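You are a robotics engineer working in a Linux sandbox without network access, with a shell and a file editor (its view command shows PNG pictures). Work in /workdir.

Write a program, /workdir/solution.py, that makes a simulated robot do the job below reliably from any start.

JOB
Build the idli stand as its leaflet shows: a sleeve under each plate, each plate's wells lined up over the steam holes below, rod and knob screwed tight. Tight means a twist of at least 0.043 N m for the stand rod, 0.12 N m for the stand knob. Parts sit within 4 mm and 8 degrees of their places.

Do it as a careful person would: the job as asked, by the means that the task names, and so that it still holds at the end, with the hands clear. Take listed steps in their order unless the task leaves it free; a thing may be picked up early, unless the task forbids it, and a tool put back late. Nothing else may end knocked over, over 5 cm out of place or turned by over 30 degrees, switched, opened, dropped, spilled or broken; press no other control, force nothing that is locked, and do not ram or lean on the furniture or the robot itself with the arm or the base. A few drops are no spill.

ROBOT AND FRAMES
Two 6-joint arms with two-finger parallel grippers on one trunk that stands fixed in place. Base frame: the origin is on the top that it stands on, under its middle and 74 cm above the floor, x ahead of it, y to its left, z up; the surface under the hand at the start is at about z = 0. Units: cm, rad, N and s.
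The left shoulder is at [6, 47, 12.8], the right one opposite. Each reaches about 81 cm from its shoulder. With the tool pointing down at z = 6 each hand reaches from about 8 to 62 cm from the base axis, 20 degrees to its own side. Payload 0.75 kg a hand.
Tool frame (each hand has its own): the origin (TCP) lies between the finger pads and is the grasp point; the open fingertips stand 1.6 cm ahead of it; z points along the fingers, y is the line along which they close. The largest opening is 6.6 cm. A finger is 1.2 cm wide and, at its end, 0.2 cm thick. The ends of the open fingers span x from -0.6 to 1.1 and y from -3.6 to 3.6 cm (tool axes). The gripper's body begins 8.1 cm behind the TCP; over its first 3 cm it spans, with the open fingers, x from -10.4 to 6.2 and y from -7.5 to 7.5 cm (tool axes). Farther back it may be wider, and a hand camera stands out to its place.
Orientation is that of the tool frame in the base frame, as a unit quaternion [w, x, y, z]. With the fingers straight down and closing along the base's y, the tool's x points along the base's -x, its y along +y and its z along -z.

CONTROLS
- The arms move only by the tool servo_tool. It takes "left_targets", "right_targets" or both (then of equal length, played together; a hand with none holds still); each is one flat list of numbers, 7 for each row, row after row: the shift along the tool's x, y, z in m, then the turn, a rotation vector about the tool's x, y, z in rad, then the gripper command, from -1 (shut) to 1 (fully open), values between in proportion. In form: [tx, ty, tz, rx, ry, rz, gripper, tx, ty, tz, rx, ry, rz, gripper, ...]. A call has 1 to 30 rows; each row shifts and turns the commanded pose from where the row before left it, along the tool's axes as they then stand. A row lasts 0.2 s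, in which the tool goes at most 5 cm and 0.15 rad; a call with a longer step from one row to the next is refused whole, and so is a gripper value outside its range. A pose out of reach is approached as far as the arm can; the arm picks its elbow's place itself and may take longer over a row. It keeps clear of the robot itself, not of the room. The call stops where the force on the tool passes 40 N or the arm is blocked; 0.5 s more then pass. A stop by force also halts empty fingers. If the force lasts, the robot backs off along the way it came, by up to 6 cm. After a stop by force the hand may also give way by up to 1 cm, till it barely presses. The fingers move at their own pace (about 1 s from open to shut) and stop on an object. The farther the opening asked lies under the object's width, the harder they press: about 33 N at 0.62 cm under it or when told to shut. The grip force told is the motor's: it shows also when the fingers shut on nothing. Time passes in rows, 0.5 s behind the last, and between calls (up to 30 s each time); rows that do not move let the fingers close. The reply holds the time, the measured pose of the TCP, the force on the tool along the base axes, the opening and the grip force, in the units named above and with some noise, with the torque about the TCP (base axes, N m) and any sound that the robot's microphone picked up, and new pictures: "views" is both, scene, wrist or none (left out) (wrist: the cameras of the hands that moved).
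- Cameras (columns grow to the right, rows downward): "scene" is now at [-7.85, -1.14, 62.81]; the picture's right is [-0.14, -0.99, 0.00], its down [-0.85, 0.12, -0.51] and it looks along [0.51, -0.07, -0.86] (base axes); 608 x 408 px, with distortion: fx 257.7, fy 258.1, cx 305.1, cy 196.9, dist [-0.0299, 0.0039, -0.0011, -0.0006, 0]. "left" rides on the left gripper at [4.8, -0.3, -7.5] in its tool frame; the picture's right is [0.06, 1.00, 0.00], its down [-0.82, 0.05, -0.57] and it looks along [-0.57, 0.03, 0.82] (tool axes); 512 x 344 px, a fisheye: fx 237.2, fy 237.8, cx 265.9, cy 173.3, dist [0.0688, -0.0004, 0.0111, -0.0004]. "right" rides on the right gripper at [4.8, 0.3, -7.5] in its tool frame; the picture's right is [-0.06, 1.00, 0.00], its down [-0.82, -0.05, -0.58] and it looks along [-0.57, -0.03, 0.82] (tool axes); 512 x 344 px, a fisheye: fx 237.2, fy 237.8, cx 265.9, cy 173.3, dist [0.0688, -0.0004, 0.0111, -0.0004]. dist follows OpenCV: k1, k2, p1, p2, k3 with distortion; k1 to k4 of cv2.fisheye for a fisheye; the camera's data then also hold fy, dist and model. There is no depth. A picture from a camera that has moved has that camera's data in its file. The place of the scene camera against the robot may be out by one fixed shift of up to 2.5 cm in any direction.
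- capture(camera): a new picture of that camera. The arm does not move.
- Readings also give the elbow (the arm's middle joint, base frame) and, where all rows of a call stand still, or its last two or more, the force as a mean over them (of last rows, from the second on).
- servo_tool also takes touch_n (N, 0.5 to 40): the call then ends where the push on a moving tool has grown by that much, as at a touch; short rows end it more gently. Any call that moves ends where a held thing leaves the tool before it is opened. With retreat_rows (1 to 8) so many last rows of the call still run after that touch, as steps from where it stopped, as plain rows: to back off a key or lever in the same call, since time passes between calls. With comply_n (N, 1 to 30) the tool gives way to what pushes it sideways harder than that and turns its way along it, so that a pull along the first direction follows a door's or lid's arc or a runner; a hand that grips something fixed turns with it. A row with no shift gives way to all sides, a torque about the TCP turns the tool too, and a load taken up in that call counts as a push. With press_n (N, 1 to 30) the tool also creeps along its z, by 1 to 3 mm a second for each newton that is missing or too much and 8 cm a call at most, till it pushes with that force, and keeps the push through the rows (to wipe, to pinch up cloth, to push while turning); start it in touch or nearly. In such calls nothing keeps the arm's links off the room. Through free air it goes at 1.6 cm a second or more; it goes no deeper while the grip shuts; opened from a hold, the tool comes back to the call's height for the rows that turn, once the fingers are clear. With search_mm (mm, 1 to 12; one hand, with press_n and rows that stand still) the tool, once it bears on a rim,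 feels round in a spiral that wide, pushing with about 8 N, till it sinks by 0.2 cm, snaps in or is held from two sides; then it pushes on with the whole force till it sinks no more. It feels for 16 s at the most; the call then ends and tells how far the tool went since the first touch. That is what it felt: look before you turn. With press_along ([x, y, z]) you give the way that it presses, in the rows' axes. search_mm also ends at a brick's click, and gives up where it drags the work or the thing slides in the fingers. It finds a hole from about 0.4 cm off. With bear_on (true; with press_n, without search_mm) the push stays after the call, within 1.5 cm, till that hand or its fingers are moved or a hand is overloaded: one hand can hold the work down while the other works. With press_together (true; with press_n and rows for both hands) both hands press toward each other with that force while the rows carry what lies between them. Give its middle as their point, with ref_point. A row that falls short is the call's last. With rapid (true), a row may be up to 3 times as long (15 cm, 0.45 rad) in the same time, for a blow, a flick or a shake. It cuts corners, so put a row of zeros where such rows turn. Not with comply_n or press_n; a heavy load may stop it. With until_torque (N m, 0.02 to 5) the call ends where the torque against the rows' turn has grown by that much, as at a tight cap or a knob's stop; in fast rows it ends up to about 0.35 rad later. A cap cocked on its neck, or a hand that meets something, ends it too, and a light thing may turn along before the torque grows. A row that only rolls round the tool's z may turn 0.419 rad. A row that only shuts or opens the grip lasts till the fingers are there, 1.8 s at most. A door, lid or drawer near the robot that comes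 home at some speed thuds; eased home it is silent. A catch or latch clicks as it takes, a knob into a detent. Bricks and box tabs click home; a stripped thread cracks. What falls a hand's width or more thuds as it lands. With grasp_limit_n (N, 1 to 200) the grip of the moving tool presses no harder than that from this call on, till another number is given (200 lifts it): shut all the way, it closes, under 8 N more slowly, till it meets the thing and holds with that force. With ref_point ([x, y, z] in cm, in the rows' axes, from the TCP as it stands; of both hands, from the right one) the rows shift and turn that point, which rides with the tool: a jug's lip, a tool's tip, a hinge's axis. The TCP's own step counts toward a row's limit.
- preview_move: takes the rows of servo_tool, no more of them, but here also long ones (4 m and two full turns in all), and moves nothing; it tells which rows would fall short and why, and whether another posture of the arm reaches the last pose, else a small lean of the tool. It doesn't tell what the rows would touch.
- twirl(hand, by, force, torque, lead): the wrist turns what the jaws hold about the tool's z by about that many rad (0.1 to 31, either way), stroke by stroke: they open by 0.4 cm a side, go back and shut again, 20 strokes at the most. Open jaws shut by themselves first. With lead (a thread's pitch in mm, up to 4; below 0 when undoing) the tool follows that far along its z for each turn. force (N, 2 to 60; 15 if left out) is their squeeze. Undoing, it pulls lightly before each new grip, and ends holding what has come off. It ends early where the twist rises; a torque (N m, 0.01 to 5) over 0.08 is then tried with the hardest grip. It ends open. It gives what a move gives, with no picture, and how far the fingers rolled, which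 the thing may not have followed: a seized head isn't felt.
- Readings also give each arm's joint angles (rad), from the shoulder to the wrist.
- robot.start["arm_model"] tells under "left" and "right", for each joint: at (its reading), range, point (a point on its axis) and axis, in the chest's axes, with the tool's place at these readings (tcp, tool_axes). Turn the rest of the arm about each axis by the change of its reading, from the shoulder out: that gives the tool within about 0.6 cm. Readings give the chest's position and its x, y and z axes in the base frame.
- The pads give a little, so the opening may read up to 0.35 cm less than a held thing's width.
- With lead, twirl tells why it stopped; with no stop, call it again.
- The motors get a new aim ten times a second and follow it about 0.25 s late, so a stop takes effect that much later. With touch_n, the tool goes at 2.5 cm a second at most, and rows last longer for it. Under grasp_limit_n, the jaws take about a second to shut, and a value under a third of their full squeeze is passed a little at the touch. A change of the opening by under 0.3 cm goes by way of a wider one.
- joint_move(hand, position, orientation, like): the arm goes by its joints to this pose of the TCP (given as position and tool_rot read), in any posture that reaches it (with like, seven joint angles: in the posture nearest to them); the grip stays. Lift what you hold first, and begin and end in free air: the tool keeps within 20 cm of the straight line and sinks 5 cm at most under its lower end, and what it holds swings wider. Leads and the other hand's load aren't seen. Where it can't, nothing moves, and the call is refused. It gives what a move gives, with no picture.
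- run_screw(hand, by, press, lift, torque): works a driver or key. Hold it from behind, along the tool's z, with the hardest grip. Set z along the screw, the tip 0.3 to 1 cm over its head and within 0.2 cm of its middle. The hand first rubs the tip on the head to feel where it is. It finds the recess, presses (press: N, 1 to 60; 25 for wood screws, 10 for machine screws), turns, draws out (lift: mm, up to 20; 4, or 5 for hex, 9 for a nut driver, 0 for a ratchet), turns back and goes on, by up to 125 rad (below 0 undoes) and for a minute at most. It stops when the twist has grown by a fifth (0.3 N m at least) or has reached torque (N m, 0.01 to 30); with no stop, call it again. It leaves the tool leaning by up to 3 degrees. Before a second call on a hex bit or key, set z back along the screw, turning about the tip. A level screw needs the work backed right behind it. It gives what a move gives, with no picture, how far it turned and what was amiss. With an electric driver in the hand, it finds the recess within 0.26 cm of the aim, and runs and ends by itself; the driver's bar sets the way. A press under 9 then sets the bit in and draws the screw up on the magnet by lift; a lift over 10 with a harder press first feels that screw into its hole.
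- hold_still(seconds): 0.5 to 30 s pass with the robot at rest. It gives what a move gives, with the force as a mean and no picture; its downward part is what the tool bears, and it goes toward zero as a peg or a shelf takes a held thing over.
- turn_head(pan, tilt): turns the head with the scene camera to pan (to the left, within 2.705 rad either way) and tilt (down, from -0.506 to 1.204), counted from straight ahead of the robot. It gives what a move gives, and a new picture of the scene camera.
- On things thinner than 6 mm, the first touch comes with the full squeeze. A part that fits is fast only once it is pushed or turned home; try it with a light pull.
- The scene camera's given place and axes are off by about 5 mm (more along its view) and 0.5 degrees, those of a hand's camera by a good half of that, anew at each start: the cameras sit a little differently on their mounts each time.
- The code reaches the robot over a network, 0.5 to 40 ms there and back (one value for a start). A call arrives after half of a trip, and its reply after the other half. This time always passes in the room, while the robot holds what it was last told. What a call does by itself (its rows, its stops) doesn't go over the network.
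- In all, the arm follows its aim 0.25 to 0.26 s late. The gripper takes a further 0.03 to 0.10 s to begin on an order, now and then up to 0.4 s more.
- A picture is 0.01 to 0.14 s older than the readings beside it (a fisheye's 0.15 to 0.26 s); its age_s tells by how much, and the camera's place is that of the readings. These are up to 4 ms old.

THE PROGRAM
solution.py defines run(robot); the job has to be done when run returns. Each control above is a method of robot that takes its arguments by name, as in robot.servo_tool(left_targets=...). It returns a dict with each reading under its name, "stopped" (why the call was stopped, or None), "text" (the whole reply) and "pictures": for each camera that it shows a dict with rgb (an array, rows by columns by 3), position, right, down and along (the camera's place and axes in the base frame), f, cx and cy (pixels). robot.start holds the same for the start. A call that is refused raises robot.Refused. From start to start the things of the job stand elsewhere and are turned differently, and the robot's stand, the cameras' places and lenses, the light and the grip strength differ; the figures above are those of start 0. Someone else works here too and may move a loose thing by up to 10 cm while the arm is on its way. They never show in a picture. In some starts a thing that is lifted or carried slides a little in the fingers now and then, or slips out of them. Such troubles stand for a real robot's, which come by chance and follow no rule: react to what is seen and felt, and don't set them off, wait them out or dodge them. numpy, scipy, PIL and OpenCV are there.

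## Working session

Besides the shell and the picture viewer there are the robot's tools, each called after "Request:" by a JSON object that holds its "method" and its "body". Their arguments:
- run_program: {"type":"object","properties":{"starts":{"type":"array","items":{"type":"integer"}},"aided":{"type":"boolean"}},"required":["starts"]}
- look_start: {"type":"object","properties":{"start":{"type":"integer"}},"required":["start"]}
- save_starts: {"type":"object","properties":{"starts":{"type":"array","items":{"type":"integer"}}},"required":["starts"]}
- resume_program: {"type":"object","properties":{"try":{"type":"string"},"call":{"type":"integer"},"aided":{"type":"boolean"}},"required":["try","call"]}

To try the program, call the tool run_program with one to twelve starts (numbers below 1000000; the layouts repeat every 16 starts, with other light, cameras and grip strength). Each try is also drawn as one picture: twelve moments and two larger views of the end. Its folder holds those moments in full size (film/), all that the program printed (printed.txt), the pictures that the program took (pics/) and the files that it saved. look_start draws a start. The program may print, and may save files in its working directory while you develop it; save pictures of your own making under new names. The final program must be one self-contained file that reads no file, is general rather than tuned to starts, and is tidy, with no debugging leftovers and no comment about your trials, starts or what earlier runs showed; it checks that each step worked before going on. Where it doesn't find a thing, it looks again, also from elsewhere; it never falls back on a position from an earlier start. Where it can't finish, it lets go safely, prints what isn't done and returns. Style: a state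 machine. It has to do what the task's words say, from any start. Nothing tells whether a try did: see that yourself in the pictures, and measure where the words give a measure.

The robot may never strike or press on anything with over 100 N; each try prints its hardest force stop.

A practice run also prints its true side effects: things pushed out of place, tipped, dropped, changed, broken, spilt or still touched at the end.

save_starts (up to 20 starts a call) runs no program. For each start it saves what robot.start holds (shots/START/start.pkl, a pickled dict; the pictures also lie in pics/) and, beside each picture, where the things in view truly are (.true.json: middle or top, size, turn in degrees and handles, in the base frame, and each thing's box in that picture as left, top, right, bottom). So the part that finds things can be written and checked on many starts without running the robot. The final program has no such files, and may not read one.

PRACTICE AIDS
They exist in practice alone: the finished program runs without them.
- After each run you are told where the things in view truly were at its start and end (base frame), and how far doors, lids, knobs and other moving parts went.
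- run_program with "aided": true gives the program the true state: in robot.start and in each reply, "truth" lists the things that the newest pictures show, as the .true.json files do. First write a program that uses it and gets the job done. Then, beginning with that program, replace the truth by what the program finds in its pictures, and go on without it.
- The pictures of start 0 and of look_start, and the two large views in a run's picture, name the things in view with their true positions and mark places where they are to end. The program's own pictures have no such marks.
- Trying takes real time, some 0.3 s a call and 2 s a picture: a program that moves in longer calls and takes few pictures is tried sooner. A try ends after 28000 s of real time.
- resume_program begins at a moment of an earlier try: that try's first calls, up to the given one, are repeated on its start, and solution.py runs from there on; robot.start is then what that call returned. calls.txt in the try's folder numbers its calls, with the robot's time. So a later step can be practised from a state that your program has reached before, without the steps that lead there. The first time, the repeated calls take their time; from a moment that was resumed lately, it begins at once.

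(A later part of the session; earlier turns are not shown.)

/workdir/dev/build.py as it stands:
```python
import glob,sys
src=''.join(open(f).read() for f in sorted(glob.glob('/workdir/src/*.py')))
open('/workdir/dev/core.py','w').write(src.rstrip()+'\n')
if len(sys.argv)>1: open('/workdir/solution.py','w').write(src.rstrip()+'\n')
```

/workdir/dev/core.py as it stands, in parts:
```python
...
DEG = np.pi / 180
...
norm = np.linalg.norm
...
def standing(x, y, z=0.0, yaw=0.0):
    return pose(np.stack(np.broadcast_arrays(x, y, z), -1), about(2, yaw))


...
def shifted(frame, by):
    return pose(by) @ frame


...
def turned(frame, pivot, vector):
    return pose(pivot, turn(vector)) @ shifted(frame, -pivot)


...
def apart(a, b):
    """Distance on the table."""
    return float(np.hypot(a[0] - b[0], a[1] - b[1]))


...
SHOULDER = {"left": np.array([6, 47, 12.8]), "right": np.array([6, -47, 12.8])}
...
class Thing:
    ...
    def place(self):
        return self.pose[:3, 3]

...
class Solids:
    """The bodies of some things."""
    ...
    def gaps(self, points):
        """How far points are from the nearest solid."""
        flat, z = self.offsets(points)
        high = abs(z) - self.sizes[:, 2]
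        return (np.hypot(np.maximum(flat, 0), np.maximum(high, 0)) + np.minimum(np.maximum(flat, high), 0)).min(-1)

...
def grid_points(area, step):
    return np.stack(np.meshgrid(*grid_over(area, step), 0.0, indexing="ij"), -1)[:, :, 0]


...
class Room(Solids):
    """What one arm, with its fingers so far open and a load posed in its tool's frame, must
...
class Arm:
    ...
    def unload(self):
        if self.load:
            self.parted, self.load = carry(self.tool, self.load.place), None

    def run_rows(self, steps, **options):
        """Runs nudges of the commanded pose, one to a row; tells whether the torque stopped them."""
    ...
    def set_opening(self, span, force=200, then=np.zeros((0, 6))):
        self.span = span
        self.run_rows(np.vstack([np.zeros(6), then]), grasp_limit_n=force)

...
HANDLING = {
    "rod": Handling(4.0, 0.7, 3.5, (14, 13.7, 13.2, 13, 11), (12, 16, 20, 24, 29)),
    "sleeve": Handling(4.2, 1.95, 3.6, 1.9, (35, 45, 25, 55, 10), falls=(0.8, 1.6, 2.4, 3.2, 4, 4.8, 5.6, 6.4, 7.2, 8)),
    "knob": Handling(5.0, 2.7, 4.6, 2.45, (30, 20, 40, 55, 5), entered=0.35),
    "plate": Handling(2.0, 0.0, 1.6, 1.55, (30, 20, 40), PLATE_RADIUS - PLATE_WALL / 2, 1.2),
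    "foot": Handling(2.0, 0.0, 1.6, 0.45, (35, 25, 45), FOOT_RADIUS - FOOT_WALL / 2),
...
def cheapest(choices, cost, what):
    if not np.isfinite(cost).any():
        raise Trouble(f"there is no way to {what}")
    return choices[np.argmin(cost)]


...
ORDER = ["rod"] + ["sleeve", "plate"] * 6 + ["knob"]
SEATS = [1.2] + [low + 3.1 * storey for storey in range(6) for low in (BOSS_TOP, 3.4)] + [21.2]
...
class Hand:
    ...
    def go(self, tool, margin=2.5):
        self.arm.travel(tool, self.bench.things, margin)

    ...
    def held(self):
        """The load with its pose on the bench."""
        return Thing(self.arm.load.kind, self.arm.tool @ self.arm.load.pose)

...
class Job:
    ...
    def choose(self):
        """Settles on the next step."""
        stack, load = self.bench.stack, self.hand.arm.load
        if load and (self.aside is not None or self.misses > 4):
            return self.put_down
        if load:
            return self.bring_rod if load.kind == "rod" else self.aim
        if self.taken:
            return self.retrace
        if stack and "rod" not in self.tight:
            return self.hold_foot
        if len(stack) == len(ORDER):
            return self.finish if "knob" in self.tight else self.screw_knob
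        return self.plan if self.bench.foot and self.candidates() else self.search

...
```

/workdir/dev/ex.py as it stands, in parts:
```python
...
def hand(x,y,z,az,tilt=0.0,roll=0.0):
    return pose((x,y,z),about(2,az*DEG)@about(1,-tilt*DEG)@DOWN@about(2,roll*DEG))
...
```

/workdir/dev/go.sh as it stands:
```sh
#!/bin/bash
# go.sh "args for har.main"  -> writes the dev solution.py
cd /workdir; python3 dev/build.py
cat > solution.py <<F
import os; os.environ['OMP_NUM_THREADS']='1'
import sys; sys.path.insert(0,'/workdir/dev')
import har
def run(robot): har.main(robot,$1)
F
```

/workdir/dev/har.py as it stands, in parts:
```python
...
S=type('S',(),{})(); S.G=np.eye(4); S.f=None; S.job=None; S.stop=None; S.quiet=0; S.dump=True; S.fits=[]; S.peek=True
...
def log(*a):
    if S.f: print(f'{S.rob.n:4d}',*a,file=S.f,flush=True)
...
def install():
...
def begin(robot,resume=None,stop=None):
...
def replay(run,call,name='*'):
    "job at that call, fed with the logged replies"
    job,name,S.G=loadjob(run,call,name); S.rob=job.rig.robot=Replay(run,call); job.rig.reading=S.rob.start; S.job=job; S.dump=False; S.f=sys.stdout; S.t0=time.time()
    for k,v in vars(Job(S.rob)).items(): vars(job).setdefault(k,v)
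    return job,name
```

View /workdir/runs/043_start39/film.png

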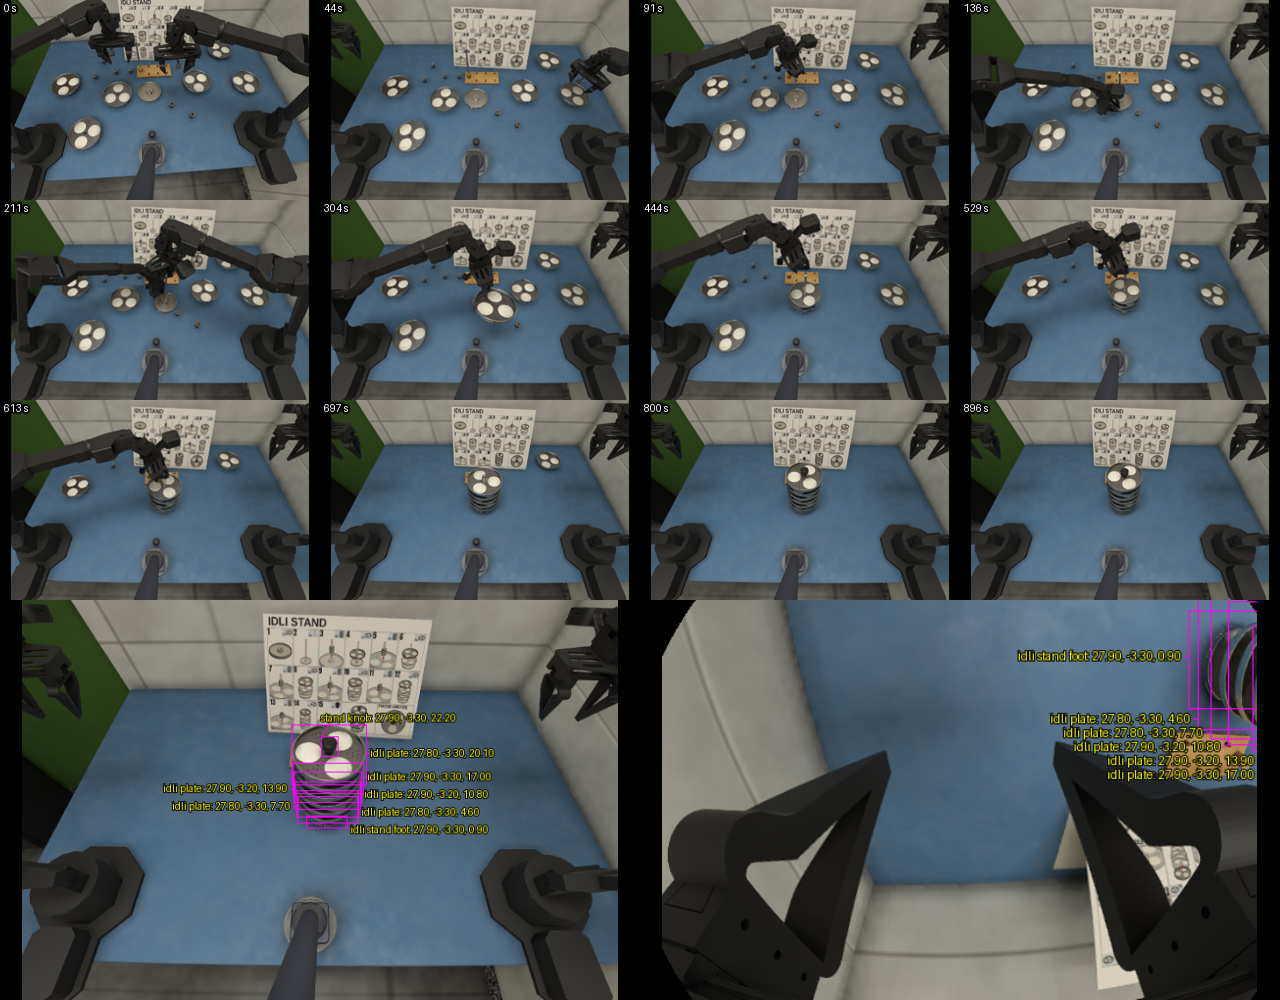

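```bash
cd /workdir; dev/go.sh "stop=lambda j,n: har.time.time()-har.S.t0>3300"
```

```text
(no output)
```

Request:
{"method": "run_program", "body": {"starts": [22]}}

```text
start 22: the program ran to its end; ended at 847 s after 601 calls; force stops 0; side effects: none; picture: runs/044_start22/film.png
truly, at the start (base frame, cm): idli stand foot middle [27.4, -7.5, 0.9], turned -89.0 degrees; spacer sleeve middle [32.5, -18.5, 1.4], turned -176.0 degrees; idli plate middle [26.9, 8.5, 1.2], turned -93.0 degrees; spacer sleeve middle [37.9, 18.5, 1.4], turned -50.0 degrees; idli plate middle [31.7, -31.0, 1.2], turned -53.0 degrees; spacer sleeve middle [11.0, -11.0, 1.4], turned -142.0 degrees; idli plate middle [18.8, 28.7, 1.2], turned -84.0 degrees; spacer sleeve middle [40.4, 10.5, 1.4], turned 148.0 degrees; idli plate middle [28.4, -57.3, 1.2], turned -50.0 degrees; spacer sleeve middle [14.5, -4.8, 1.4], turned -41.0 degrees; idli plate middle [52.7, 30.5, 1.2], turned 144.0 degrees; spacer sleeve middle [9.6, -16.1, 1.4], turned 141.0 degrees; idli plate middle [51.2, -42.3, 1.2], turned 78.0 degrees; stand rod middle [44.0, -1.7, 11.6], turned -85.0 degrees; stand knob middle [17.6, -18.7, 1.6], turned 114.0 degrees; sleeve holder middle [44.8, -8.7, 2.0], turned -85.0 degrees
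truly, at the end (base frame, cm): idli stand foot middle [28.0, -6.4, 0.9], turned -89.0 degrees; idli plate middle [28.1, -6.4, 4.6], turned -59.0 degrees; spacer sleeve middle [28.0, -6.4, 18.7], turned -40.0 degrees; idli plate middle [28.1, -6.3, 7.7], turned -119.0 degrees; idli plate middle [28.0, -6.3, 10.8], turned -58.0 degrees; idli plate middle [28.0, -6.3, 17.0], turned 61.0 degrees; idli plate middle [28.0, -6.4, 13.9], turned 121.0 degrees; idli plate middle [28.0, -6.4, 20.1], turned 120.0 degrees; stand rod middle [28.0, -6.4, 11.2], turned -73.0 degrees; stand knob middle [28.0, -6.4, 22.2], turned 43.0 degrees
SOUND 147 thud
pick: the plate is not where it was
The idli stand is built.
calls 601 real 2141 stack 14 troubles Counter({8: 1})
```

```bash
cd /workdir; python3 dev/build.py x; cat src/70_bench.py; sed -n 84,145p dev/har.py
```

```text
# --------------------------------------------------------------------------- what lies where

# The parts in the order in which they go on the foot, and the heights at which they come to rest.
ORDER = ["rod"] + ["sleeve", "plate"] * 6 + ["knob"]
SEATS = [1.2] + [low + 3.1 * storey for storey in range(6) for low in (BOSS_TOP, 3.4)] + [21.2]
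SCREWED_IN = 0.6             # how far rod and knob sink as they are screwed tight


def are_twins(one, other):
    """Whether two findings must be one and the same part."""
    alike = one.small and other.small or one.kind == other.kind
    return alike and (one.kind == "rod" or apart(one.middle, other.middle) < one.radius + other.radius - 0.3)


class Bench:
    """What is known of the things on the table."""

    def __init__(self):
        self.area = self.holder = self.leaflet = self.foot = None
        self.fittings = [Thing("mast", np.eye(4))] + [Thing("pedestal", standing(*at[:2])) for at in SHOULDER.values()]
        self.bounds = [Thing("pole", np.eye(4))]
        self.loose, self.stack = [], []
        self.rod_in_holder = True

    @property
    def things(self):
        return self.bounds + self.solids

    @property
    def solids(self):
        known = [self.holder, self.leaflet, self.foot]
        return self.fittings + [thing for thing in known if thing] + self.loose + self.stack

    @property
    def plates(self):
        return [part for part in self.stack if part.kind == "plate"]

    @property
    def rod_top(self):
        return carry(self.stack[0].pose, ROD_LENGTH * Z)

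    def besides(self, *left_out):
        return [thing for thing in self.solids if thing not in left_out]

    def supports(self, below=np.inf):
        """The bodies on which a fallen part may rest, as far as they begin below a height."""
        return Solids([thing for thing in self.besides(self.leaflet, *self.stack[:1])
                       if thing.place[2] < below and not thing.small and thing.kind != "rod"])

    def enter(self, part):
        """Notes a part that has been examined, in the stead of what was thought to be there."""
        twins = [old for old in self.loose if are_twins(old, part)]
        part.examined, part.failures = True, max([0] + [old.failures for old in twins if old.kind == part.kind])
        self.loose = [old for old in self.loose if old not in twins] + [part]

    def move_stand(self, place):
        for thing in [self.foot] + self.stack:
            thing.pose[:2, 3] = place[:2]

    def frame(self, view):
        """Finds the table and the walls round it."""
        self.area = find_table(view)
        if not self.area:
            raise Trouble("the table is not in sight")
        _, back, right, left = self.area
        self.bounds[1:] = [Thing("wall", standing(back, 0)), Thing("wall", standing(0, right, 0, -np.pi / 2)),
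                           Thing("wall", standing(0, max(left, 62), 0, np.pi / 2))]

    def survey(self, view):
        """Brings all up to date from a picture of the whole table."""
        if len(self.plates) < 2:
            self.holder = find_holder(view, self.area) or self.holder
        if self.holder and not self.leaflet:
            x, y, _ = self.holder.place
            self.leaflet = find_leaflet(view, (x - 6, x + 18, y - 16, y + 16))
        self.take_in(view, self.area)

    def on_table(self, area):
        return np.clip(area, np.repeat(self.area[::2], 2), np.repeat(self.area[1::2], 2))

    def take_in(self, view, area):
        """Brings the stand and the loose parts up to date from a picture of an area."""
        self.follow_stack(view)
        self.holder = self.holder or find_holder(view, area)
        fixed = self.besides(*self.fittings, *self.loose, *([] if self.plates else [self.foot, *self.stack]))
        found = [Thing("plate", fit.pose) for fit in find_plates(view.without(fixed), area)]
        if self.rod_in_holder and self.holder:
            found.append(Thing("rod", self.holder.pose @ pose(SOCKET + BOARD[2] * Z)))
        if not self.plates:
            self.follow_foot(view.without(self.fittings + fixed + found), area)
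        others = self.besides(self.holder, *self.loose) + found
        if self.stack and self.stack[-1].small:     # no small part is wanted next
            found += [part for part in self.loose if part.small]
        else:
            found += find_small_parts(view, area, others, self.holder)
        clear, kept = view.without(others), []
        for old in self.loose:
            twins = [new for new in found if are_twins(old, new)]
            for twin in twins:
                twin.failures = old.failures * (twin.kind == old.kind)
            pixels = view.project(old.middle + 0.6 * old.radius * level(AZIMUTHS[::3]) + 0.8 * old.depth * Z)
            bare = old.kind != "rod" and clear.shows(pixels).all() and sample(view.grey, pixels).mean() < 0.2
            if old.examined or not twins and not bare:
                found, kept = [new for new in found if new not in twins], kept + [old]
        self.loose = found + kept

    def follow_foot(self, view, area):
        fit = find_foot(view, area)
        if fit and not self.foot:
            self.foot = Thing("foot", standing(*fit.pose[:2, 3]))
        elif fit and apart(fit.pose[:3, 3], self.foot.place) > 0.6:
            self.move_stand(fit.pose[:3, 3])

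    def follow_stack(self, view):
        if self.plates:
            top = self.plates[-1]
            fits = find_plates(view, around(top.place, 20), height=top.place[2])
            fit = min((fit for fit in fits if abs(fit.pose[2, 3] - top.place[2]) < 0.8),
                      key=lambda fit: apart(fit.pose[:3, 3], top.place), default=None)
            if fit and apart(fit.pose[:3, 3], top.place) > 0.8:
                self.move_stand(fit.pose[:3, 3])
                top.pose = standing(*top.place, heading(fit.pose[:, 0]))
def install():
    for n,f in list(vars(Job).items()):
        if n in STATES: state(n)
    patch(core,'seek_thin',lambda r,v,s,g,*a,**k:on_seek(r,v,s,g,0,0,3)); patch(core,'find_plates',on_plates); patch(core,'pinpoint',lambda r,g,f,w:log('    pinpoint',w,r,vs('knob',r+1.6*Z) if 'knob' in w else ''))
    patch(core,'seek',on_seek); patch(Hand,'look',on_look); patch(Arm,'slide',on_slide); patch(Arm,'run_rows',on_rows)
    patch(core,'intersect',lambda r,g,*a:log('    intersect',r[0],'miss %.2f'%r[1],'moved',r[0]-g,vs('rod',r[0]+(ROD_LENGTH/2*Z if r[0][2]<8 else -ROD_LENGTH/2*Z))))
    patch(Hand,'inspect',lambda r,h,p,near:log('    inspect',p.kind,p.middle,vs(p.kind,p.middle)))
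    patch(Calibration,'solve',lambda r,c:log('    solve',len(r),'med %.1f max %.1f'%(np.median(r),r.max())))
    patch(Job,'choose_seat',lambda r,j:log('    seat',desc(r),'fall',j.fall))
    patch(Job,"peck",lambda r,j,a,p:log('    peck',a,'depth %.2f'%r,'foot',j.bench.foot.place))
    patch(core,'refit',lambda r,v,p,s:sys._getframe(2).f_code.co_name=='inspect' and log('    refit %.2f'%r[0]))
    patch(core,'newcomers',lambda r,*a:log('    newcomers',[p.middle for p in r]))
    patch(Job,'examine',lambda r,j,g,*a:log('    examine',g.middle,'->',r and (r.kind,r.middle,r.pose[:3,2],vs(r.kind,r.middle))))
    patch(Hand,'match_below',lambda r,h,v,p,g:log('    below q%.2f gap %.2f'%(r.quality,h.held.place[2]-r.pose[2,3])))
    patch(Hand,'let_go',lambda r,h,k:log('    let go'))
import re
STATES=set(re.findall(r'self\.(\w+)',' '.join(l for l in open('/workdir/dev/core.py').read().split('class Job')[1].split('\n') if 'return' in l or 'state =' in l)))|{'clear_view'}
STATES={n for n in STATES if callable(vars(Job).get(n)) and vars(Job)[n].__code__.co_argcount==1}-{'seats','choose_seat','missing','entry','is_patient','tip_at','peck','off_hole','candidates','is_on_rod'}
def rundir(run): return glob.glob(f'/workdir/runs/{run:03d}_*')[0] if isinstance(run,int) else '/workdir/runs/'+run
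def loadjob(run,call,name='*'):
    return pickle.load(open(sorted(glob.glob(f'{rundir(run)}/job_{call:04d}_{name}.pkl'),key=os.path.getmtime)[0],'rb'))
def begin(robot,resume=None,stop=None):
    install(); S.rob=Rec(robot); S.f=open('trace.txt','w'); S.t0=time.time(); S.stop=stop
    if resume:
        job,name,S.G=loadjob(*resume); job.rig.robot=S.rob; job.rig.reading=robot.start; S.rob.n=resume[1]; open('offset','w').write(str(resume[1]))
        fresh=Job(S.rob)
        for k,v in vars(fresh).items(): vars(job).setdefault(k,v)
        job.troubles=Counter()
        for k,v in vars(fresh.bench).items(): vars(job.bench).setdefault(k,v)
        for a in job.rig.arms: vars(a).setdefault('parted',0*Z)
    else: job,name=Job(S.rob),'clear_view'
    S.job=job; return job,name
def main(robot,resume=None,stop=None,pre=None):
    if pre: pre()
    job,name=begin(robot,resume,stop)
    log('real start',time.time())
    try: job.run(getattr(job,name))
    except Stop: print('stopped')
    except Exception: print(traceback.format_exc()[-600:])
    print('calls',S.rob.n,'real %.0f'%(time.time()-S.t0),'stack',len(job.bench.stack),'troubles',job.troubles)
class Replay:
    Refused=RuntimeError
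    def __init__(s,run,call):
        d=rundir(run); s.L=load(d); s.off=int(open(d+'/offset').read()) if os.path.exists(d+'/offset') else 0; s.n=call
        s.start=[e[2] for e in s.L[:call-s.off+1] if 'left_position' in e[2]][-1]
    def __getattr__(s,name):
        if name.startswith('_') or name=='lastt': raise AttributeError(name)
        def call(**k):
            s.n+=1
            if s.n-s.off>=len(s.L): raise Stop
            e=s.L[s.n-s.off]; assert e[0]==name,(s.n,e[0],name)
            if e[2].get('truth'): s.lastt=e[2]['truth']
            return e[2]
        return call
def replay(run,call,name='*'):
    "job at that call, fed with the logged replies"
    job,name,S.G=loadjob(run,call,name); S.rob=job.rig.robot=Replay(run,call); job.rig.reading=S.rob.start; S.job=job; S.dump=False; S.f=sys.stdout; S.t0=time.time()
    for k,v in vars(Job(S.rob)).items(): vars(job).setdefault(k,v)
    return job,name
```

```bash
cd /workdir; cat src/42_things.py; grep -n "^def " src/45_finding.py; sed -n '/^def find_fallen/,/^def [a-z_]*(.*$/p' src/45_finding.py | head -5; awk '/^def (newcomers|find_fallen|refit|laid|rests_of|tumbles|ways_to_lie)/{p=1} /^def /{if($0 !~ /newcomers|find_fallen|refit|laid/)p=0} p' src/45_finding.py; grep -n "TUMBLES" -A4 src/4*.py | head -30
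```

```text
# A solid is an upright box whose sides are pushed out by a radius, and which is hollow within a
# wall: middle (3), half size (3), radius, thickness of the wall.

def cylinder(radius, low, high, x=0.0, y=0.0):
    return [x, y, (low + high) / 2, 0, 0, (high - low) / 2, radius, 99]


def box(low, high):
    return [*(np.add(low, high) / 2), *(np.subtract(high, low) / 2), 0, 99]


def dish(radius, floor, rim, wall):
    return [cylinder(radius, 0, rim)[:-1] + [wall], cylinder(radius, 0, floor)]


def surface(solid):
    """Points whose hull is the solid."""
    core = np.array(list(itertools.product(np.linspace(-1, 1, 7), repeat=3))) * solid[3:6]
    ring = solid[6] * level(np.arange(16 if solid[6] else 1) * np.pi / 8)
    return (np.unique(core, axis=0)[:, None] + ring + solid[:3]).reshape(-1, 3)


BODIES = {
    "plate": dish(PLATE_RADIUS, PLATE_FLOOR, PLATE_HEIGHT, PLATE_WALL),
    "sleeve": [cylinder(SLEEVE_RADIUS, 0, SLEEVE_HEIGHT)],
    "knob": [cylinder(KNOB_RADIUS, 0, KNOB_HEIGHT)],
    "foot": dish(FOOT_RADIUS, FOOT_FLOOR, FOOT_RIM, FOOT_WALL) + [cylinder(BOSS_RADIUS, 0, BOSS_TOP)],
    "rod": [cylinder(ROD_RADIUS, 0, ROD_LENGTH)],
    "holder": [box(BOARD * (-1, -1, 0), BOARD), cylinder(SOCKET_RADIUS, 0, SOCKET_TOP, *SOCKET[:2])]
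              + [cylinder(PEG_RADIUS, 0, PEG_TOP, *peg) for peg in PEGS],
    "leaflet": [box((0, -LEAFLET_WIDTH / 2, 0), (6, LEAFLET_WIDTH / 2, LEAFLET_LENGTH))],
    "wall": [box((0, -200, -20), (40, 200, 200))],
    "mast": [cylinder(5.1, 0, 3.4), cylinder(4.4, 0, 6.5), cylinder(3.6, 0, 11)],
    "pole": [cylinder(3.2, 10 * i, 10 * i + 10, 0.8 - 1.6 * i) for i in range(1, 7)],
    "turning hand": [cylinder(9, 26, 30), cylinder(13, 29, 46)],
    "pedestal": [cylinder(11, 0, 7), cylinder(7, 0, 19)],
}


@dataclass(eq=False)
class Thing:
    kind: str
    pose: np.ndarray
    failures: int = 0        # tries to take it
    examined: bool = False   # whether its pose is known from a close look

    @property
    def body(self):
        return np.array(BODIES[self.kind])

    @property
    def place(self):
        return self.pose[:3, 3]

    @property
    def middle(self):
        return carry(self.pose, self.body[0, :3])

    @property
    def radius(self):
        return self.body[0, 6]

    @property
    def small(self):
        return self.kind in ("sleeve", "knob")

    @property
    def lying(self):
        return abs(self.pose[2, 2]) < 0.7

    @property
    def depth(self):
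        """How far below its middle it rests."""
        return self.radius if self.lying else self.body[0, 5]

    @property
    def frame(self):
        """A frame in its middle, with z out of its upper side and, if it is lying, x along its axis."""
        axis = self.pose[:3, 2]
        ahead, up = (axis, unit(Z - axis[2] * axis)) if self.lying else (self.pose[:3, 0], np.sign(axis[2]) * axis)
        up = up if up[2] < np.cos(2.5 * DEG) else Z
        left = unit(np.cross(up, ahead))
        return pose(self.middle, np.array([np.cross(left, up), left, up]).T)

    @property
    def askew(self):
        return self.frame[2, 2] < 1


class Solids:
    """The bodies of some things."""

    def __init__(self, things):
        solids = [(inverse(thing.pose @ pose(solid[:3])), solid[3:]) for thing in things for solid in thing.body]
        self.frames, self.sizes = (np.array(column, np.float32) for column in zip(*solids))

    def offsets(self, points):
        """How far points lie beside each solid, and how far above its middle."""
        local = np.asarray(points, np.float32) @ self.frames[:, :3, :3].transpose(2, 1, 0).reshape(3, -1)
        x, y, z = np.moveaxis(local.reshape(*local.shape[:-1], 3, -1) + self.frames[:, :3, 3].T, -2, 0)
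        half_x, half_y, _, radius, wall = self.sizes.T
        out = np.hypot(np.maximum(abs(x) - half_x, 0), np.maximum(abs(y) - half_y, 0)) - radius
        return np.maximum(out, -out - wall), z

    def gaps(self, points):
        """How far points are from the nearest solid."""
        flat, z = self.offsets(points)
        high = abs(z) - self.sizes[:, 2]
        return (np.hypot(np.maximum(flat, 0), np.maximum(high, 0)) + np.minimum(np.maximum(flat, high), 0)).min(-1)

    def tops(self, points):
        """The places on the table or on the solids that lie straight over or under some points."""
        flat, z = self.offsets(points * (X + Y))
        return points * (X + Y) + np.where(flat <= 0, self.sizes[:, 2] - z, 0).max(-1)[..., None] * Z
5:def summed(values, weights):
9:def likeness(picture, known, template, mask):
20:def peaks(score, least, spacing, most):
31:def grid_over(area, step):
35:def grid_points(area, step):
39:def plate_spots(view, area, height=0.0, least=0.55):
56:def find_plates(view, area, rough=False, height=0.0):
63:def around(place, reach):
67:def grey_spots(view, area, radius, height, least):
83:def find_foot(view, area):
90:def may_rest(holder, place, floor, doubt):
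96:def laid(kind, yaw):
110:def appearances(view, part):
117:def refit(view, part, shift):
134:def find_small_parts(view, area, others, holder):
153:def settled(rod, supports):
163:def fallen_near(view, guess, reach, supports):
182:def find_fallen(views, guess, reach, supports):
192:def newcomers(view, before, area, supports, kind):
207:def find_thread(view, end, grip):
217:def find_fingers(picture, arm):
226:def find_holder(view, area):
242:def find_leaflet(view, area):
250:def find_table(view):
def find_fallen(views, guess, reach, supports):
    """The part near a guess that agrees best with two pictures, if it agrees well."""
    rated = [(0.49, None)]
    for first, second in itertools.permutations(views, 2):
        for part in fallen_near(first, guess, reach, supports):
def laid(kind, yaw):
    """The pose of a part that lies on its side at the origin."""
    _, _, middle, *_, radius, _ = BODIES[kind][0]
    return standing(0, 0, radius, yaw) @ pose(-middle * X, about(1, np.pi / 2))


# The usual ways in which small parts rest: kind, radius and height of its grey spot, and its poses.
RESTS = [("sleeve", SLEEVE_RADIUS, SLEEVE_HEIGHT, [np.eye(4)]), ("knob", 1.8, 2.2, [np.eye(4)]),
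         ("sleeve", 1.5, 1.3, laid("sleeve", AZIMUTHS[:12:2]))]
# All the ways in which they may rest after a fall.
TUMBLES = {"sleeve": [np.eye(4), *laid("sleeve", AZIMUTHS[:12])],
           "knob": [np.eye(4), end_over_end(KNOB_HEIGHT), *laid("knob", AZIMUTHS)]}


def refit(view, part, shift):
    """Matches a part up to about so far from where it is thought to be.  Returns a mark up to 1
    and the part as it is found."""
    own, rated = inverse(part.frame) @ part.pose, []
    yaw = {"plate": 3, "rod": 2.5 * shift}.get(part.kind, 10 if part.lying else 0.3) * DEG
    tilt = (3 if part.askew else 0.3) * DEG
    slack = [0.1 * DEG if part.lying else tilt, tilt, yaw, shift, shift, 0.5 if part.askew else 0.15]
    for seen, shape in appearances(view, part):
        fit = seek(seen, mounted(shape, own), part.frame, slack, 0.6)
        found, mark = Thing(part.kind, fit.pose @ own), fit.quality * min(fit.shown + (0.2 if part.small else 0.6), 1)
        if shape is sleeve_side:
            eye = carry(inverse(found.pose), view.eye)
            mark = 0.72 * scores(seen, shape(eye), found.pose, max(1.5, 60 / norm(eye)))
        rated.append((mark, found, 0.12 * (shape is not sleeve_side)))
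    return max(rated, key=lambda entry: entry[0] + entry[2])[:2]


def find_fallen(views, guess, reach, supports):
    """The part near a guess that agrees best with two pictures, if it agrees well."""
    rated = [(0.49, None)]
    for first, second in itertools.permutations(views, 2):
        for part in fallen_near(first, guess, reach, supports):
            mark, part = refit(first, part, 0.25)
            rated.append(((mark + refit(second, part, 0.25)[0]) / 2, part))
    return max(rated, key=lambda entry: entry[0])[1]


def newcomers(view, before, area, supports, kind):
    """Rough guesses at a part of this kind, where a picture has turned grey since an earlier one."""
    places = supports.tops(grid_points(area, 0.4))
    new = sample((norm(view.smooth - before, axis=-1) > 30) * view.grey * view.free, view.project(places + Z))
    length, yaws = (ROD_LENGTH, np.arange(0, 180, 2) * DEG) if kind == "rod" else (0, [0])
    offsets, maps = grid_points((-11.2, 11.3, -11.2, 11.3), 0.4), []
    for yaw in yaws:
        along, across, _ = np.moveaxis(offsets @ about(2, yaw), -1, 0)
        mask = np.hypot(np.maximum(abs(along) - length / 2, 0), across) < BODIES[kind][0][6]
        maps.append(summed(new, mask / mask.sum()))
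    rests = [laid(kind, yaw) if length else np.eye(4) for yaw in yaws]
    return [Thing(kind, shifted(rests[np.argmax([m[peak] for m in maps])], places[peak]))
            for peak in peaks(np.max(maps, 0), 0.12, 12, 3)]


src/45_finding.py:106:TUMBLES = {"sleeve": [np.eye(4), *laid("sleeve", AZIMUTHS[:12])],
src/45_finding.py-107-           "knob": [np.eye(4), end_over_end(KNOB_HEIGHT), *laid("knob", AZIMUTHS)]}
src/45_finding.py-108-
src/45_finding.py-109-
src/45_finding.py-110-def appearances(view, part):
--
src/45_finding.py:173:    for kind, rests in TUMBLES.items():
src/45_finding.py-174-        for rest in rests:
src/45_finding.py-175-            frames, eye = shifted(rest, places), carry(inverse(shifted(rest, guess.place)), view.eye)
src/45_finding.py-176-            for seen, shape in appearances(view, Thing(kind, rest)):
src/45_finding.py-177-                marks = scores(seen, shape(eye), frames, 2.2)
```

```bash
cd /workdir; cat > dev/drops.py <<'E'
"practice only: drops parts on purpose and lets the job recover"
import har,time,traceback
from har import *
def until(job,state,goal,secs):
    t=time.time(); hit=[]
    def stop(j,n):
        if n in goal: hit.append(n); return True
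        if n in ('search','give_up') or time.time()-t>secs: hit.append('FAIL '+n); return True
    S.stop=stop
    try: job.run(state)
    except Stop: pass
    S.stop=None; log('#### until',goal,hit); print(S.rob.n,goal,hit,'%.0f s'%(time.time()-t)); return bool(hit) and hit[0] in goal
def fake(job,n):
    b=job.bench; b.stack=[Thing(ORDER[i],standing(*b.foot.place[:2],SEATS[i]-(.6 if i==0 else 0))) for i in range(n)]
    job.tight={'rod'} if n else set(); job.troubles=Counter(); job.taken=False; job.aside=None
def drop(job,places):
    h=job.hand; a=h.arm; held=h.held
    tools=np.array([shifted(turned(a.tool,held.middle,k*DEG*Z),p-held.middle) for p in places for k in (0,20,-20,40,-40,70,-70)])
    cost=Room(a,job.bench.things,HANDLING[held.kind].release,a.load).cost(tools,1.0)+.05*np.arange(len(tools))
    h.go(cheapest(tools,cost,'drop')); log('#### drop',held.kind,h.held.middle); a.unload(); a.set_opening(min(HANDLING[held.kind].release+1,6.6)); a.run_rows(np.zeros((5,6)))
def clean(job):
    for step in [job.put_down]*bool(job.hand.arm.load)+[m for h in job.hands for m in (h.back_away,h.park)]:
        try: step()
        except Trouble as e: log('clean',e)
    for h in job.hands: h.arm.load=None
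    job.taken=False; job.aside=None
def open_spots(job,z,side):
    P=grid_points((18,40,-35,35),2).reshape(-1,3); g=Solids(job.bench.things).gaps(P+Z)
    d=norm((P-SHOULDER[side])[:,:2],axis=1); return [p+z*Z for p in P[np.argsort(-np.minimum(g,7)+.3*abs(d-38))[:5]]]
def main(robot):
    job,name=begin(robot)
    until(job,job.clear_view,('choose',),400)
    near=lambda: sorted((p for p in job.bench.loose if p.kind=='plate'),key=lambda p:abs(apart(p.place,SHOULDER[job.hand.arm.side])-36))
    tests=[(1,'aim',lambda:[p.place+(1.5,1,6) for p in near()],330),
           (13,'aim',lambda:open_spots(job,22,job.hand.arm.side),330),
           (2,'aim',lambda:[p.place+(-5,5,15) for p in near()],300),
           (0,'bring_rod',lambda:open_spots(job,17,job.hand.arm.side),480)]
    for n,goal,places,secs in tests:
        if time.time()-S.t0>1250: break
        try:
            fake(job,n); log('#### TEST',ORDER[n]); print('TEST',ORDER[n])
            if until(job,job.survey,(goal,),200):
                drop(job,places())
                until(job,job.recover,(goal,) if n else ('hold_foot',),secs)
            if n: clean(job)
        except Exception: print(traceback.format_exc()[-500:]); log(traceback.format_exc()); clean(job)
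    print('real %.0f'%(time.time()-S.t0))
E
python3 dev/build.py; cat > solution.py <<'F'
import os; os.environ['OMP_NUM_THREADS']='1'
import sys; sys.path.insert(0,'/workdir/dev')
import drops
def run(robot): drops.main(robot)
F
cd /tmp && OMP_NUM_THREADS=1 python3 - <<'E'
import sys; sys.path.insert(0,'/workdir/dev')
import drops,har,core
from har import *
install()
for c,n,f in ((132,'thread',0),(44,'bring_rod',1)):
    job,name=replay(41,c,n)
    job.hand.go=lambda t:print('go',t[:3,3]); job.hand.arm.set_opening=lambda *a:None; job.hand.arm.run_rows=lambda *a:None
    print(drops.open_spots(job,17,job.hand.arm.side))
    drops.drop(job,drops.open_spots(job,17,job.hand.arm.side) if f else [p.place+(1.5,1,6) for p in job.bench.loose if p.kind=='plate'])
    drops.fake(job,13); print(job.wanted)
E
```

```text
[array([18., -5., 17.]), array([ 24., -15.,  17.]), array([18., -3., 17.]), array([ 22., -21.,  17.]), array([ 20., -21.,  17.])]
go [30.4  11.75  6.83]
 132 #### drop sleeve [28.73 -0.46 24.3 ]
knob
[array([18., -5., 17.]), array([18., -3., 17.]), array([ 24., -15.,  17.]), array([ 22., -21.,  17.]), array([ 20., -21.,  17.])]
go [18.14 -4.91 19.72]
  44 #### drop rod [44.59 -0.99 18.21]
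knob
```

Request:
{"method": "run_program", "body": {"starts": [21], "aided": true}}

```text
start 21: the program ran to its end; ended at 331 s after 207 calls; force stops 0; side effects: none; picture: runs/045_start21/film.png
truly, at the start (base frame, cm): idli stand foot middle [30.6, -6.7, 0.9], turned -71.0 degrees; spacer sleeve middle [36.6, -19.1, 1.4], turned 103.0 degrees; idli plate middle [28.6, 10.6, 1.2], turned -90.0 degrees; spacer sleeve middle [13.4, -14.7, 1.4], turned 170.0 degrees; idli plate middle [32.1, -32.2, 1.2], turned -34.0 degrees; spacer sleeve middle [46.5, -11.6, 2.4], turned -55.0 degrees; idli plate middle [22.6, 30.4, 1.2], turned -55.0 degrees; spacer sleeve middle [17.7, -13.3, 1.4], turned -12.0 degrees; idli plate middle [21.0, -60.3, 1.2], turned 149.0 degrees; spacer sleeve middle [47.9, 11.1, 1.4], turned -141.0 degrees; idli plate middle [48.2, 30.3, 1.2], turned -170.0 degrees; spacer sleeve middle [9.0, -11.3, 1.4], turned -153.0 degrees; idli plate middle [54.7, -42.3, 1.2], turned 113.0 degrees; stand rod middle [44.7, -1.1, 11.6], turned -91.0 degrees; stand knob middle [29.4, -18.8, 1.6], turned -126.0 degrees; sleeve holder middle [44.8, -8.2, 2.0], turned -91.0 degrees
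truly, at the end (base frame, cm): idli stand foot middle [30.8, -6.7, 0.9], turned -71.0 degrees; spacer sleeve middle [33.6, -31.3, 2.9], turned 111.0 degrees; idli plate middle [46.7, 38.2, 2.1], turned -37.0 degrees; spacer sleeve middle [13.4, -14.7, 1.4], turned 170.0 degrees; idli plate middle [32.1, -32.2, 1.2], turned -34.0 degrees; spacer sleeve middle [46.5, -11.7, 2.4], turned -55.0 degrees; idli plate middle [22.6, 30.4, 1.2], turned -55.0 degrees; spacer sleeve middle [17.7, -13.3, 1.4], turned -12.0 degrees; idli plate middle [21.0, -60.3, 1.2], turned 149.0 degrees; spacer sleeve middle [47.9, 11.1, 1.4], turned -141.0 degrees; idli plate middle [48.1, 30.3, 1.2], turned -172.0 degrees; spacer sleeve middle [9.0, -11.3, 1.4], turned -153.0 degrees; idli plate middle [54.7, -42.3, 1.2], turned 113.0 degrees; stand rod middle [30.8, -6.7, 11.8], turned 56.0 degrees; stand knob middle [17.8, -32.5, 1.6], turned 11.0 degrees
31 ('choose',) ['choose'] 120 s
TEST sleeve
41 ('aim',) ['aim'] 32 s
64 ('aim',) ['aim'] 62 s
TEST knob
81 ('aim',) ['aim'] 24 s
SOUND 83 thud
plan: no knob can be taken and fitted
plan: no knob can be taken and fitted
plan: no knob can be taken and fitted
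plan: no knob can be taken and fitted
plan: no knob can be taken and fitted
plan: no knob can be taken and fitted
plan: no knob can be taken and fitted
plan: no knob can be taken and fitted
plan: no knob can be taken and fitted
110 ('aim',) ['FAIL give_up'] 80 s
TEST plate
120 ('aim',) ['aim'] 23 s
SOUND 122 thud
142 ('aim',) ['aim'] 41 s
TEST rod
165 ('bring_rod',) ['bring_rod'] 33 s
207 ('hold_foot',) ['hold_foot'] 112 s
real 585
```

```bash
cd /workdir; python3 dev/build.py x; awk '/TEST knob/,/TEST plate/' runs/045*/trace.txt | cut -c1-230 | head -90; awk '/TEST rod/,0' runs/045*/trace.txt | grep -v "seek\|refit" | cut -c1-230
```

```text
  71 #### TEST knob
  71 == survey n=13 right t=131 real=235
  72   loose pppppprsskssss foot [30.95 -6.71] | true [30.6, -6.7, 0.9] err [ 0.08  0.02 -0.01] yaw -71.0 tilt 0
  72 == choose n=13 right t=131 real=238
  72 == plan n=13 right t=131 real=238
  72    right knob [ 29.71 -18.75   1.59] az135 t30 
  72 == pick n=13 right t=131 real=238
  74     seek refit q1.00 s1.00 d[ 0.05  0.22 -0.01] r[0. 0. 0.]
  74     refit 1.00
  74     inspect knob [ 29.76 -18.53   1.58] | true [29.4, -18.8, 1.6] err [ 0.05  0.3  -0.02] yaw -126.0 tilt 0
  75     slide r z 5.8 miss [-0.01  0.04 -0.08] [-0.3 -0.   0.3] F [0.4, -0.2, 1.7]
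  76     seek refit q1.00 s1.00 d[ 0.09 -0.17  0.08] r[-0. -0. -0.]
  76     refit 1.00
  76     inspect knob [ 29.85 -18.7    1.66] | true [29.4, -18.8, 1.6] err [0.14 0.13 0.06] yaw -126.0 tilt 0
  77     slide r z 4.0 miss [-0.02 -0.01 -0.02] [-0.1  0.2  0.3] F [1.0, 0.8, 1.5]
  78     slide r z 2.9 miss [ 0.05 -0.    0.03] [ 0.1 -0.1 -0.4] F [1.2, -0.1, 1.9]
  80     slide r z 9.9 miss [-0.02 -0.04 -0.1 ] [-0.3  0.1 -0.3] F [-0.2, 0.3, -1.7]
  81     seek measure_load q0.70 s0.69 d[-0.05 -0.    0.02] r[-0.  -0.2  0. ]
  81     seek measure_load q0.72 s0.67 d[-0.37  0.   -0.47] r[-0.2 -0.1  0.1]
  81     seek measure_load q0.10 s0.87 d[-0.06 -0.   -0.04] r[ 0.  -0.2 -0. ]
  81     seek measure_load q0.12 s0.87 d[-0.45 -0.01 -0.29] r[ 0.1 -2.  -0.1]
  81     held knob [ 29.76 -18.67   8.51] tilt 0.4 yaw 29.4 w 2.79 | true [29.4, -18.9, 8.5] err [0.05 0.25 0.01] yaw -127.0 tilt 0
  81 == choose n=13 right t=144 real=259
  81 == aim n=13 right t=144 real=259
  81 #### until ('aim',) ['aim']
  82 #### drop knob [ 31.84 -19.08  21.93]
  84 == recover n=13 right t=149 real=266
  85 == survey n=13 right t=149 real=267
  87   loose pppppprsssskss foot [30.95 -6.71] | true [30.6, -6.7, 0.9] err [ 0.08  0.02 -0.01] yaw -71.0 tilt 0
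  87 == choose n=13 right t=153 real=274
  87 == retrace n=13 right t=153 real=274
  88     newcomers [array([ 18.3, -32.5,   1.6])]
  92     examine [ 18.3 -32.5   1.6] -> ('knob', array([ 18.22, -32.39,   1.63]), array([-0.,  0., -1.]), '| true [17.8, -32.5, 1.6] err [0.07 0.18 0.03] yaw 11.0 tilt 180')
  92 == survey n=13 right t=163 real=291
  94   loose pppppprssssssk foot [30.95 -6.71] | true [30.6, -6.7, 0.9] err [ 0.08  0.02 -0.01] yaw -71.0 tilt 0
  94 == choose n=13 right t=169 real=299
  94 == plan n=13 right t=169 real=299
  94 TROUBLE no knob can be taken and fitted
  94 == recover n=13 right t=169 real=299
  95 == survey n=13 right t=169 real=302
  96   loose pppppprssssssk foot [30.95 -6.71] | true [30.6, -6.7, 0.9] err [ 0.08  0.02 -0.01] yaw -71.0 tilt 0
  96 == choose n=13 right t=169 real=305
  96 == plan n=13 right t=169 real=305
  96 TROUBLE no knob can be taken and fitted
  96 == recover n=13 right t=169 real=305
  97 == survey n=13 right t=169 real=308
  98   loose pppppprssssssk foot [30.95 -6.71] | true [30.6, -6.7, 0.9] err [ 0.08  0.02 -0.01] yaw -71.0 tilt 0
  98 == choose n=13 right t=169 real=310
  98 == plan n=13 right t=169 real=310
  98 TROUBLE no knob can be taken and fitted
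  98 == recover n=13 right t=169 real=311
  99 == survey n=13 right t=169 real=314
 100   loose pppppprssssssk foot [30.95 -6.71] | true [30.6, -6.7, 0.9] err [ 0.08  0.02 -0.01] yaw -71.0 tilt 0
 100 == choose n=13 right t=169 real=316
 100 == plan n=13 right t=169 real=316
 100 TROUBLE no knob can be taken and fitted
 100 == recover n=13 right t=169 real=317
 101 == survey n=13 right t=169 real=320
 102   loose pppppprssssssk foot [30.95 -6.71] | true [30.6, -6.7, 0.9] err [ 0.08  0.02 -0.01] yaw -71.0 tilt 0
 102 == choose n=13 right t=169 real=322
 102 == plan n=13 right t=169 real=322
 102 TROUBLE no knob can be taken and fitted
 102 == recover n=13 right t=169 real=323
 103 == survey n=13 right t=169 real=326
 104   loose pppppprssssssk foot [30.95 -6.71] | true [30.6, -6.7, 0.9] err [ 0.08  0.02 -0.01] yaw -71.0 tilt 0
 104 == choose n=13 right t=169 real=328
 104 == plan n=13 right t=169 real=328
 104 TROUBLE no knob can be taken and fitted
 104 == recover n=13 right t=169 real=328
 105 == survey n=13 right t=169 real=331
 106   loose pppppprssssssk foot [30.95 -6.71] | true [30.6, -6.7, 0.9] err [ 0.08  0.02 -0.01] yaw -71.0 tilt 0
 106 == choose n=13 right t=169 real=334
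 106 == plan n=13 right t=169 real=334
 106 TROUBLE no knob can be taken and fitted
 106 == recover n=13 right t=169 real=334
 107 == survey n=13 right t=169 real=337
 108   loose pppppprssssssk foot [30.95 -6.71] | true [30.6, -6.7, 0.9] err [ 0.08  0.02 -0.01] yaw -71.0 tilt 0
 108 == choose n=13 right t=169 real=339
 108 == plan n=13 right t=169 real=339
 108 TROUBLE no knob can be taken and fitted
 108 == recover n=13 right t=169 real=340
 109 == survey n=13 right t=169 real=343
 110   loose pppppprssssssk foot [30.95 -6.71] | true [30.6, -6.7, 0.9] err [ 0.08  0.02 -0.01] yaw -71.0 tilt 0
 110 == choose n=13 right t=169 real=345
 110 == plan n=13 right t=169 real=345
 110 TROUBLE no knob can be taken and fitted
 110 == give_up n=13 right t=169 real=345
 110 #### until ('aim',) ['FAIL give_up']
 110 #### TEST plate
 149 #### TEST rod
 149 == survey n=0 left t=237 real=434
 151   loose ppppprssssssk foot [30.95 -6.71] | true [30.6, -6.7, 0.9] err [ 0.08  0.02 -0.01] yaw -71.0 tilt 0
 151 == choose n=0 left t=238 real=439
 151 == plan n=0 left t=238 real=439
 151    right rod [45.13 -1.06 11.53] az44 t24 
 151 == pick n=0 right t=238 real=439
 153     slide r z 21.4 miss [-0.01  0.1  -0.19] [-0.4 -0.   0.1] F [5.1, 5.9, 2.0]
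 157     intersect [44.71 -1.05 22.18] miss 0.07 moved [-0.42  0.02  0.1 ] | true [44.7, -1.1, 11.6] err [-0.24  0.03  0.03] yaw -91.0 tilt 1
 157     pinpoint the top of the rod [44.71 -1.05 22.18] 
 160     slide r z 17.0 miss [ 0.05  0.   -0.09] [-0.2  0.1 -0.1] F [-3.8, -5.1, -1.1]
 161     slide r z 15.6 miss [ 0.03 -0.05  0.1 ] [ 0.1 -0.1 -0.1] F [4.8, 5.3, 0.7]
 162     slide r z 14.5 miss [ 0.02 -0.13 -0.21] [-0.4  0.   0.1] F [1.2, 1.2, 1.8]
 164     slide r z 21.1 miss [ 0.02  0.01 -0.13] [-0.1  0.1 -0.1] F [-4.6, -5.9, -4.1]
 165     held rod [44.84 -1.19 18.38] tilt 0.2 yaw -61.3 w 0.68 | true [44.7, -1.1, 18.4] err [-0.11 -0.12 -0.02] yaw -91.0 tilt 1
 165 == choose n=0 right t=258 real=466
 165 == bring_rod n=0 right t=258 real=466
 165 #### until ('bring_rod',) ['bring_rod']
 166 #### drop rod [ 27.93 -19.1   17.31]
 168 == recover n=0 right t=263 real=473
 169 == survey n=0 right t=263 real=475
 171   loose pppppssssssk foot [30.95 -6.71] | true [30.6, -6.7, 0.9] err [ 0.08  0.02 -0.01] yaw -71.0 tilt 0
 171 == choose n=0 right t=266 real=482
 171 == retrace n=0 right t=266 real=482
 172     newcomers [array([ 16.7, -24.1,   0.4]), array([ 21.5, -21.7,   0.4]), array([ 12.3, -26.1,   0.4])]
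 176     examine [ 16.7 -24.1   0.4] -> ('rod', array([ 17.44, -24.04,   0.32]), array([ 0.91,  0.42, -0.  ]), '| true [17.0, -24.0, 0.4] err [ 0.12  0.02 -0.08] yaw -65.0 tilt 90')
 176 == survey n=0 right t=277 real=498
 178   loose pppppsssssskR foot [30.95 -6.71] | true [30.6, -6.7, 0.9] err [ 0.08  0.02 -0.01] yaw -71.0 tilt 0
 178 == choose n=0 right t=283 real=507
 178 == plan n=0 right t=283 real=507
 178    right rod [ 17.44 -24.04   0.32] az-155 t25 
 178 == pick n=0 right t=283 real=507
 180     inspect rod [ 17.4  -23.87   0.23] | true [17.0, -24.0, 0.4] err [ 0.07  0.2  -0.17] yaw -65.0 tilt 90
 181     slide r z 4.5 miss [0.12 0.16 0.03] [ 0.2 -0.3 -0.1] F [-1.1, -0.5, 0.6]
 182     inspect rod [ 17.51 -23.85   0.17] | true [17.0, -24.0, 0.4] err [ 0.18  0.21 -0.23] yaw -65.0 tilt 90
 183     slide r z 2.5 miss [ 0.06 -0.09 -0.06] [-0.5  0.   0.1] F [-0.1, 0.4, 1.5]
 184     slide r z 1.4 miss [ 0.04 -0.02  0.2 ] [-0.3 -0.1  0.1] F [-6.2, -9.3, 21.2]
 186     slide r z 8.6 miss [-0.23 -0.   -0.33] [-0.   0.3  0. ] F [0.0, -1.8, -3.0]
 187     held rod [ 17.2  -23.86   6.84] tilt 90.2 yaw 116.8 w 0.65 | true [16.8, -24.0, 7.1] err [ 0.08  0.21 -0.26] yaw -64.0 tilt 90
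 187 == choose n=0 right t=299 real=529
 187 == bring_rod n=0 right t=299 real=529
 187     seat az-15 t65 fall 0.0
 190     held rod [27.27 -4.28 13.35] tilt 0.4 yaw 14.8 w 0.65 | true [26.7, -4.3, 13.3] err [0.31 0.05 0.05] yaw 55.0 tilt 1
 190     below q0.60 gap 2.72
 190 == insert_rod n=0 right t=308 real=544
 191     slide r z 10.1 miss [-0.06 -0.1  -0.09] [-0.3 -0.1 -0.1] F [0.4, 0.6, -3.1]
 192     slide r z 8.6 miss [ 0.05  0.05 -0.06] [ 0.3 -0.   0.2] F [-0.5, 0.6, -0.1]
 193     held rod [27.27 -4.15 13.79] tilt 0.2 yaw 15.3 w 0.65 | true [26.7, -4.2, 13.7] err [0.31 0.09 0.09] yaw 55.0 tilt 0
 193     below q0.67 gap 3.18
 194     slide r z 9.8 miss [0.01 0.07 0.11] [-0.  -0.1 -0. ] F [0.9, 4.6, -2.3]
 195     slide r z 8.6 miss [ 0.03  0.06 -0.  ] [ 0.1  0.1 -0. ] F [0.2, -0.3, -0.3]
 196     slide r z 7.6 miss [-0.02 -0.05 -0.09] [-0.3  0.1  0. ] F [-0.1, 0.8, 0.2]
 197     slide r z 9.9 miss [ 0.01 -0.07  0.06] [-0.3 -0.2 -0.3] F [0.3, -0.7, -2.8]
 198     slide r z 8.6 miss [0.01 0.06 0.02] [ 0.3 -0.  -0.1] F [-0.2, 0.4, 0.5]
 199     slide r z 7.6 miss [-0.02  0.02  0.03] [-0.  -0.   0.1] F [0.0, 1.8, 0.7]
 200     slide r z 6.2 miss [0.1  0.04 0.31] [ 0.1 -0.2  0.3] F [-2.0, -1.8, 4.8]
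 200     peck [ 0.1  -0.03  0.  ] depth 0.38 foot [31.15 -6.64  0.  ]
 201     slide r z 6.6 miss [-0.01  0.   -0.05] [0.  0.  0.2] F [1.2, 1.6, -3.5]
 201 == release n=0 right t=320 real=567
 203     slide r z 10.5 miss [-0.04 -0.    0.11] [-0.1  0.1  0.2] F [0.2, -1.1, -1.6]
 203     let go
 203 == check n=1 right t=323 real=570
 205 == survey n=1 right t=328 real=577
 207   loose pppppssssssk foot [31.15 -6.64] | true [30.8, -6.7, 0.9] err [ 0.09  0.08 -0.01] yaw -71.0 tilt 0
 207 == choose n=1 right t=331 real=585
 207 == hold_foot n=1 right t=331 real=585
 207 #### until ('hold_foot',) ['hold_foot']
```

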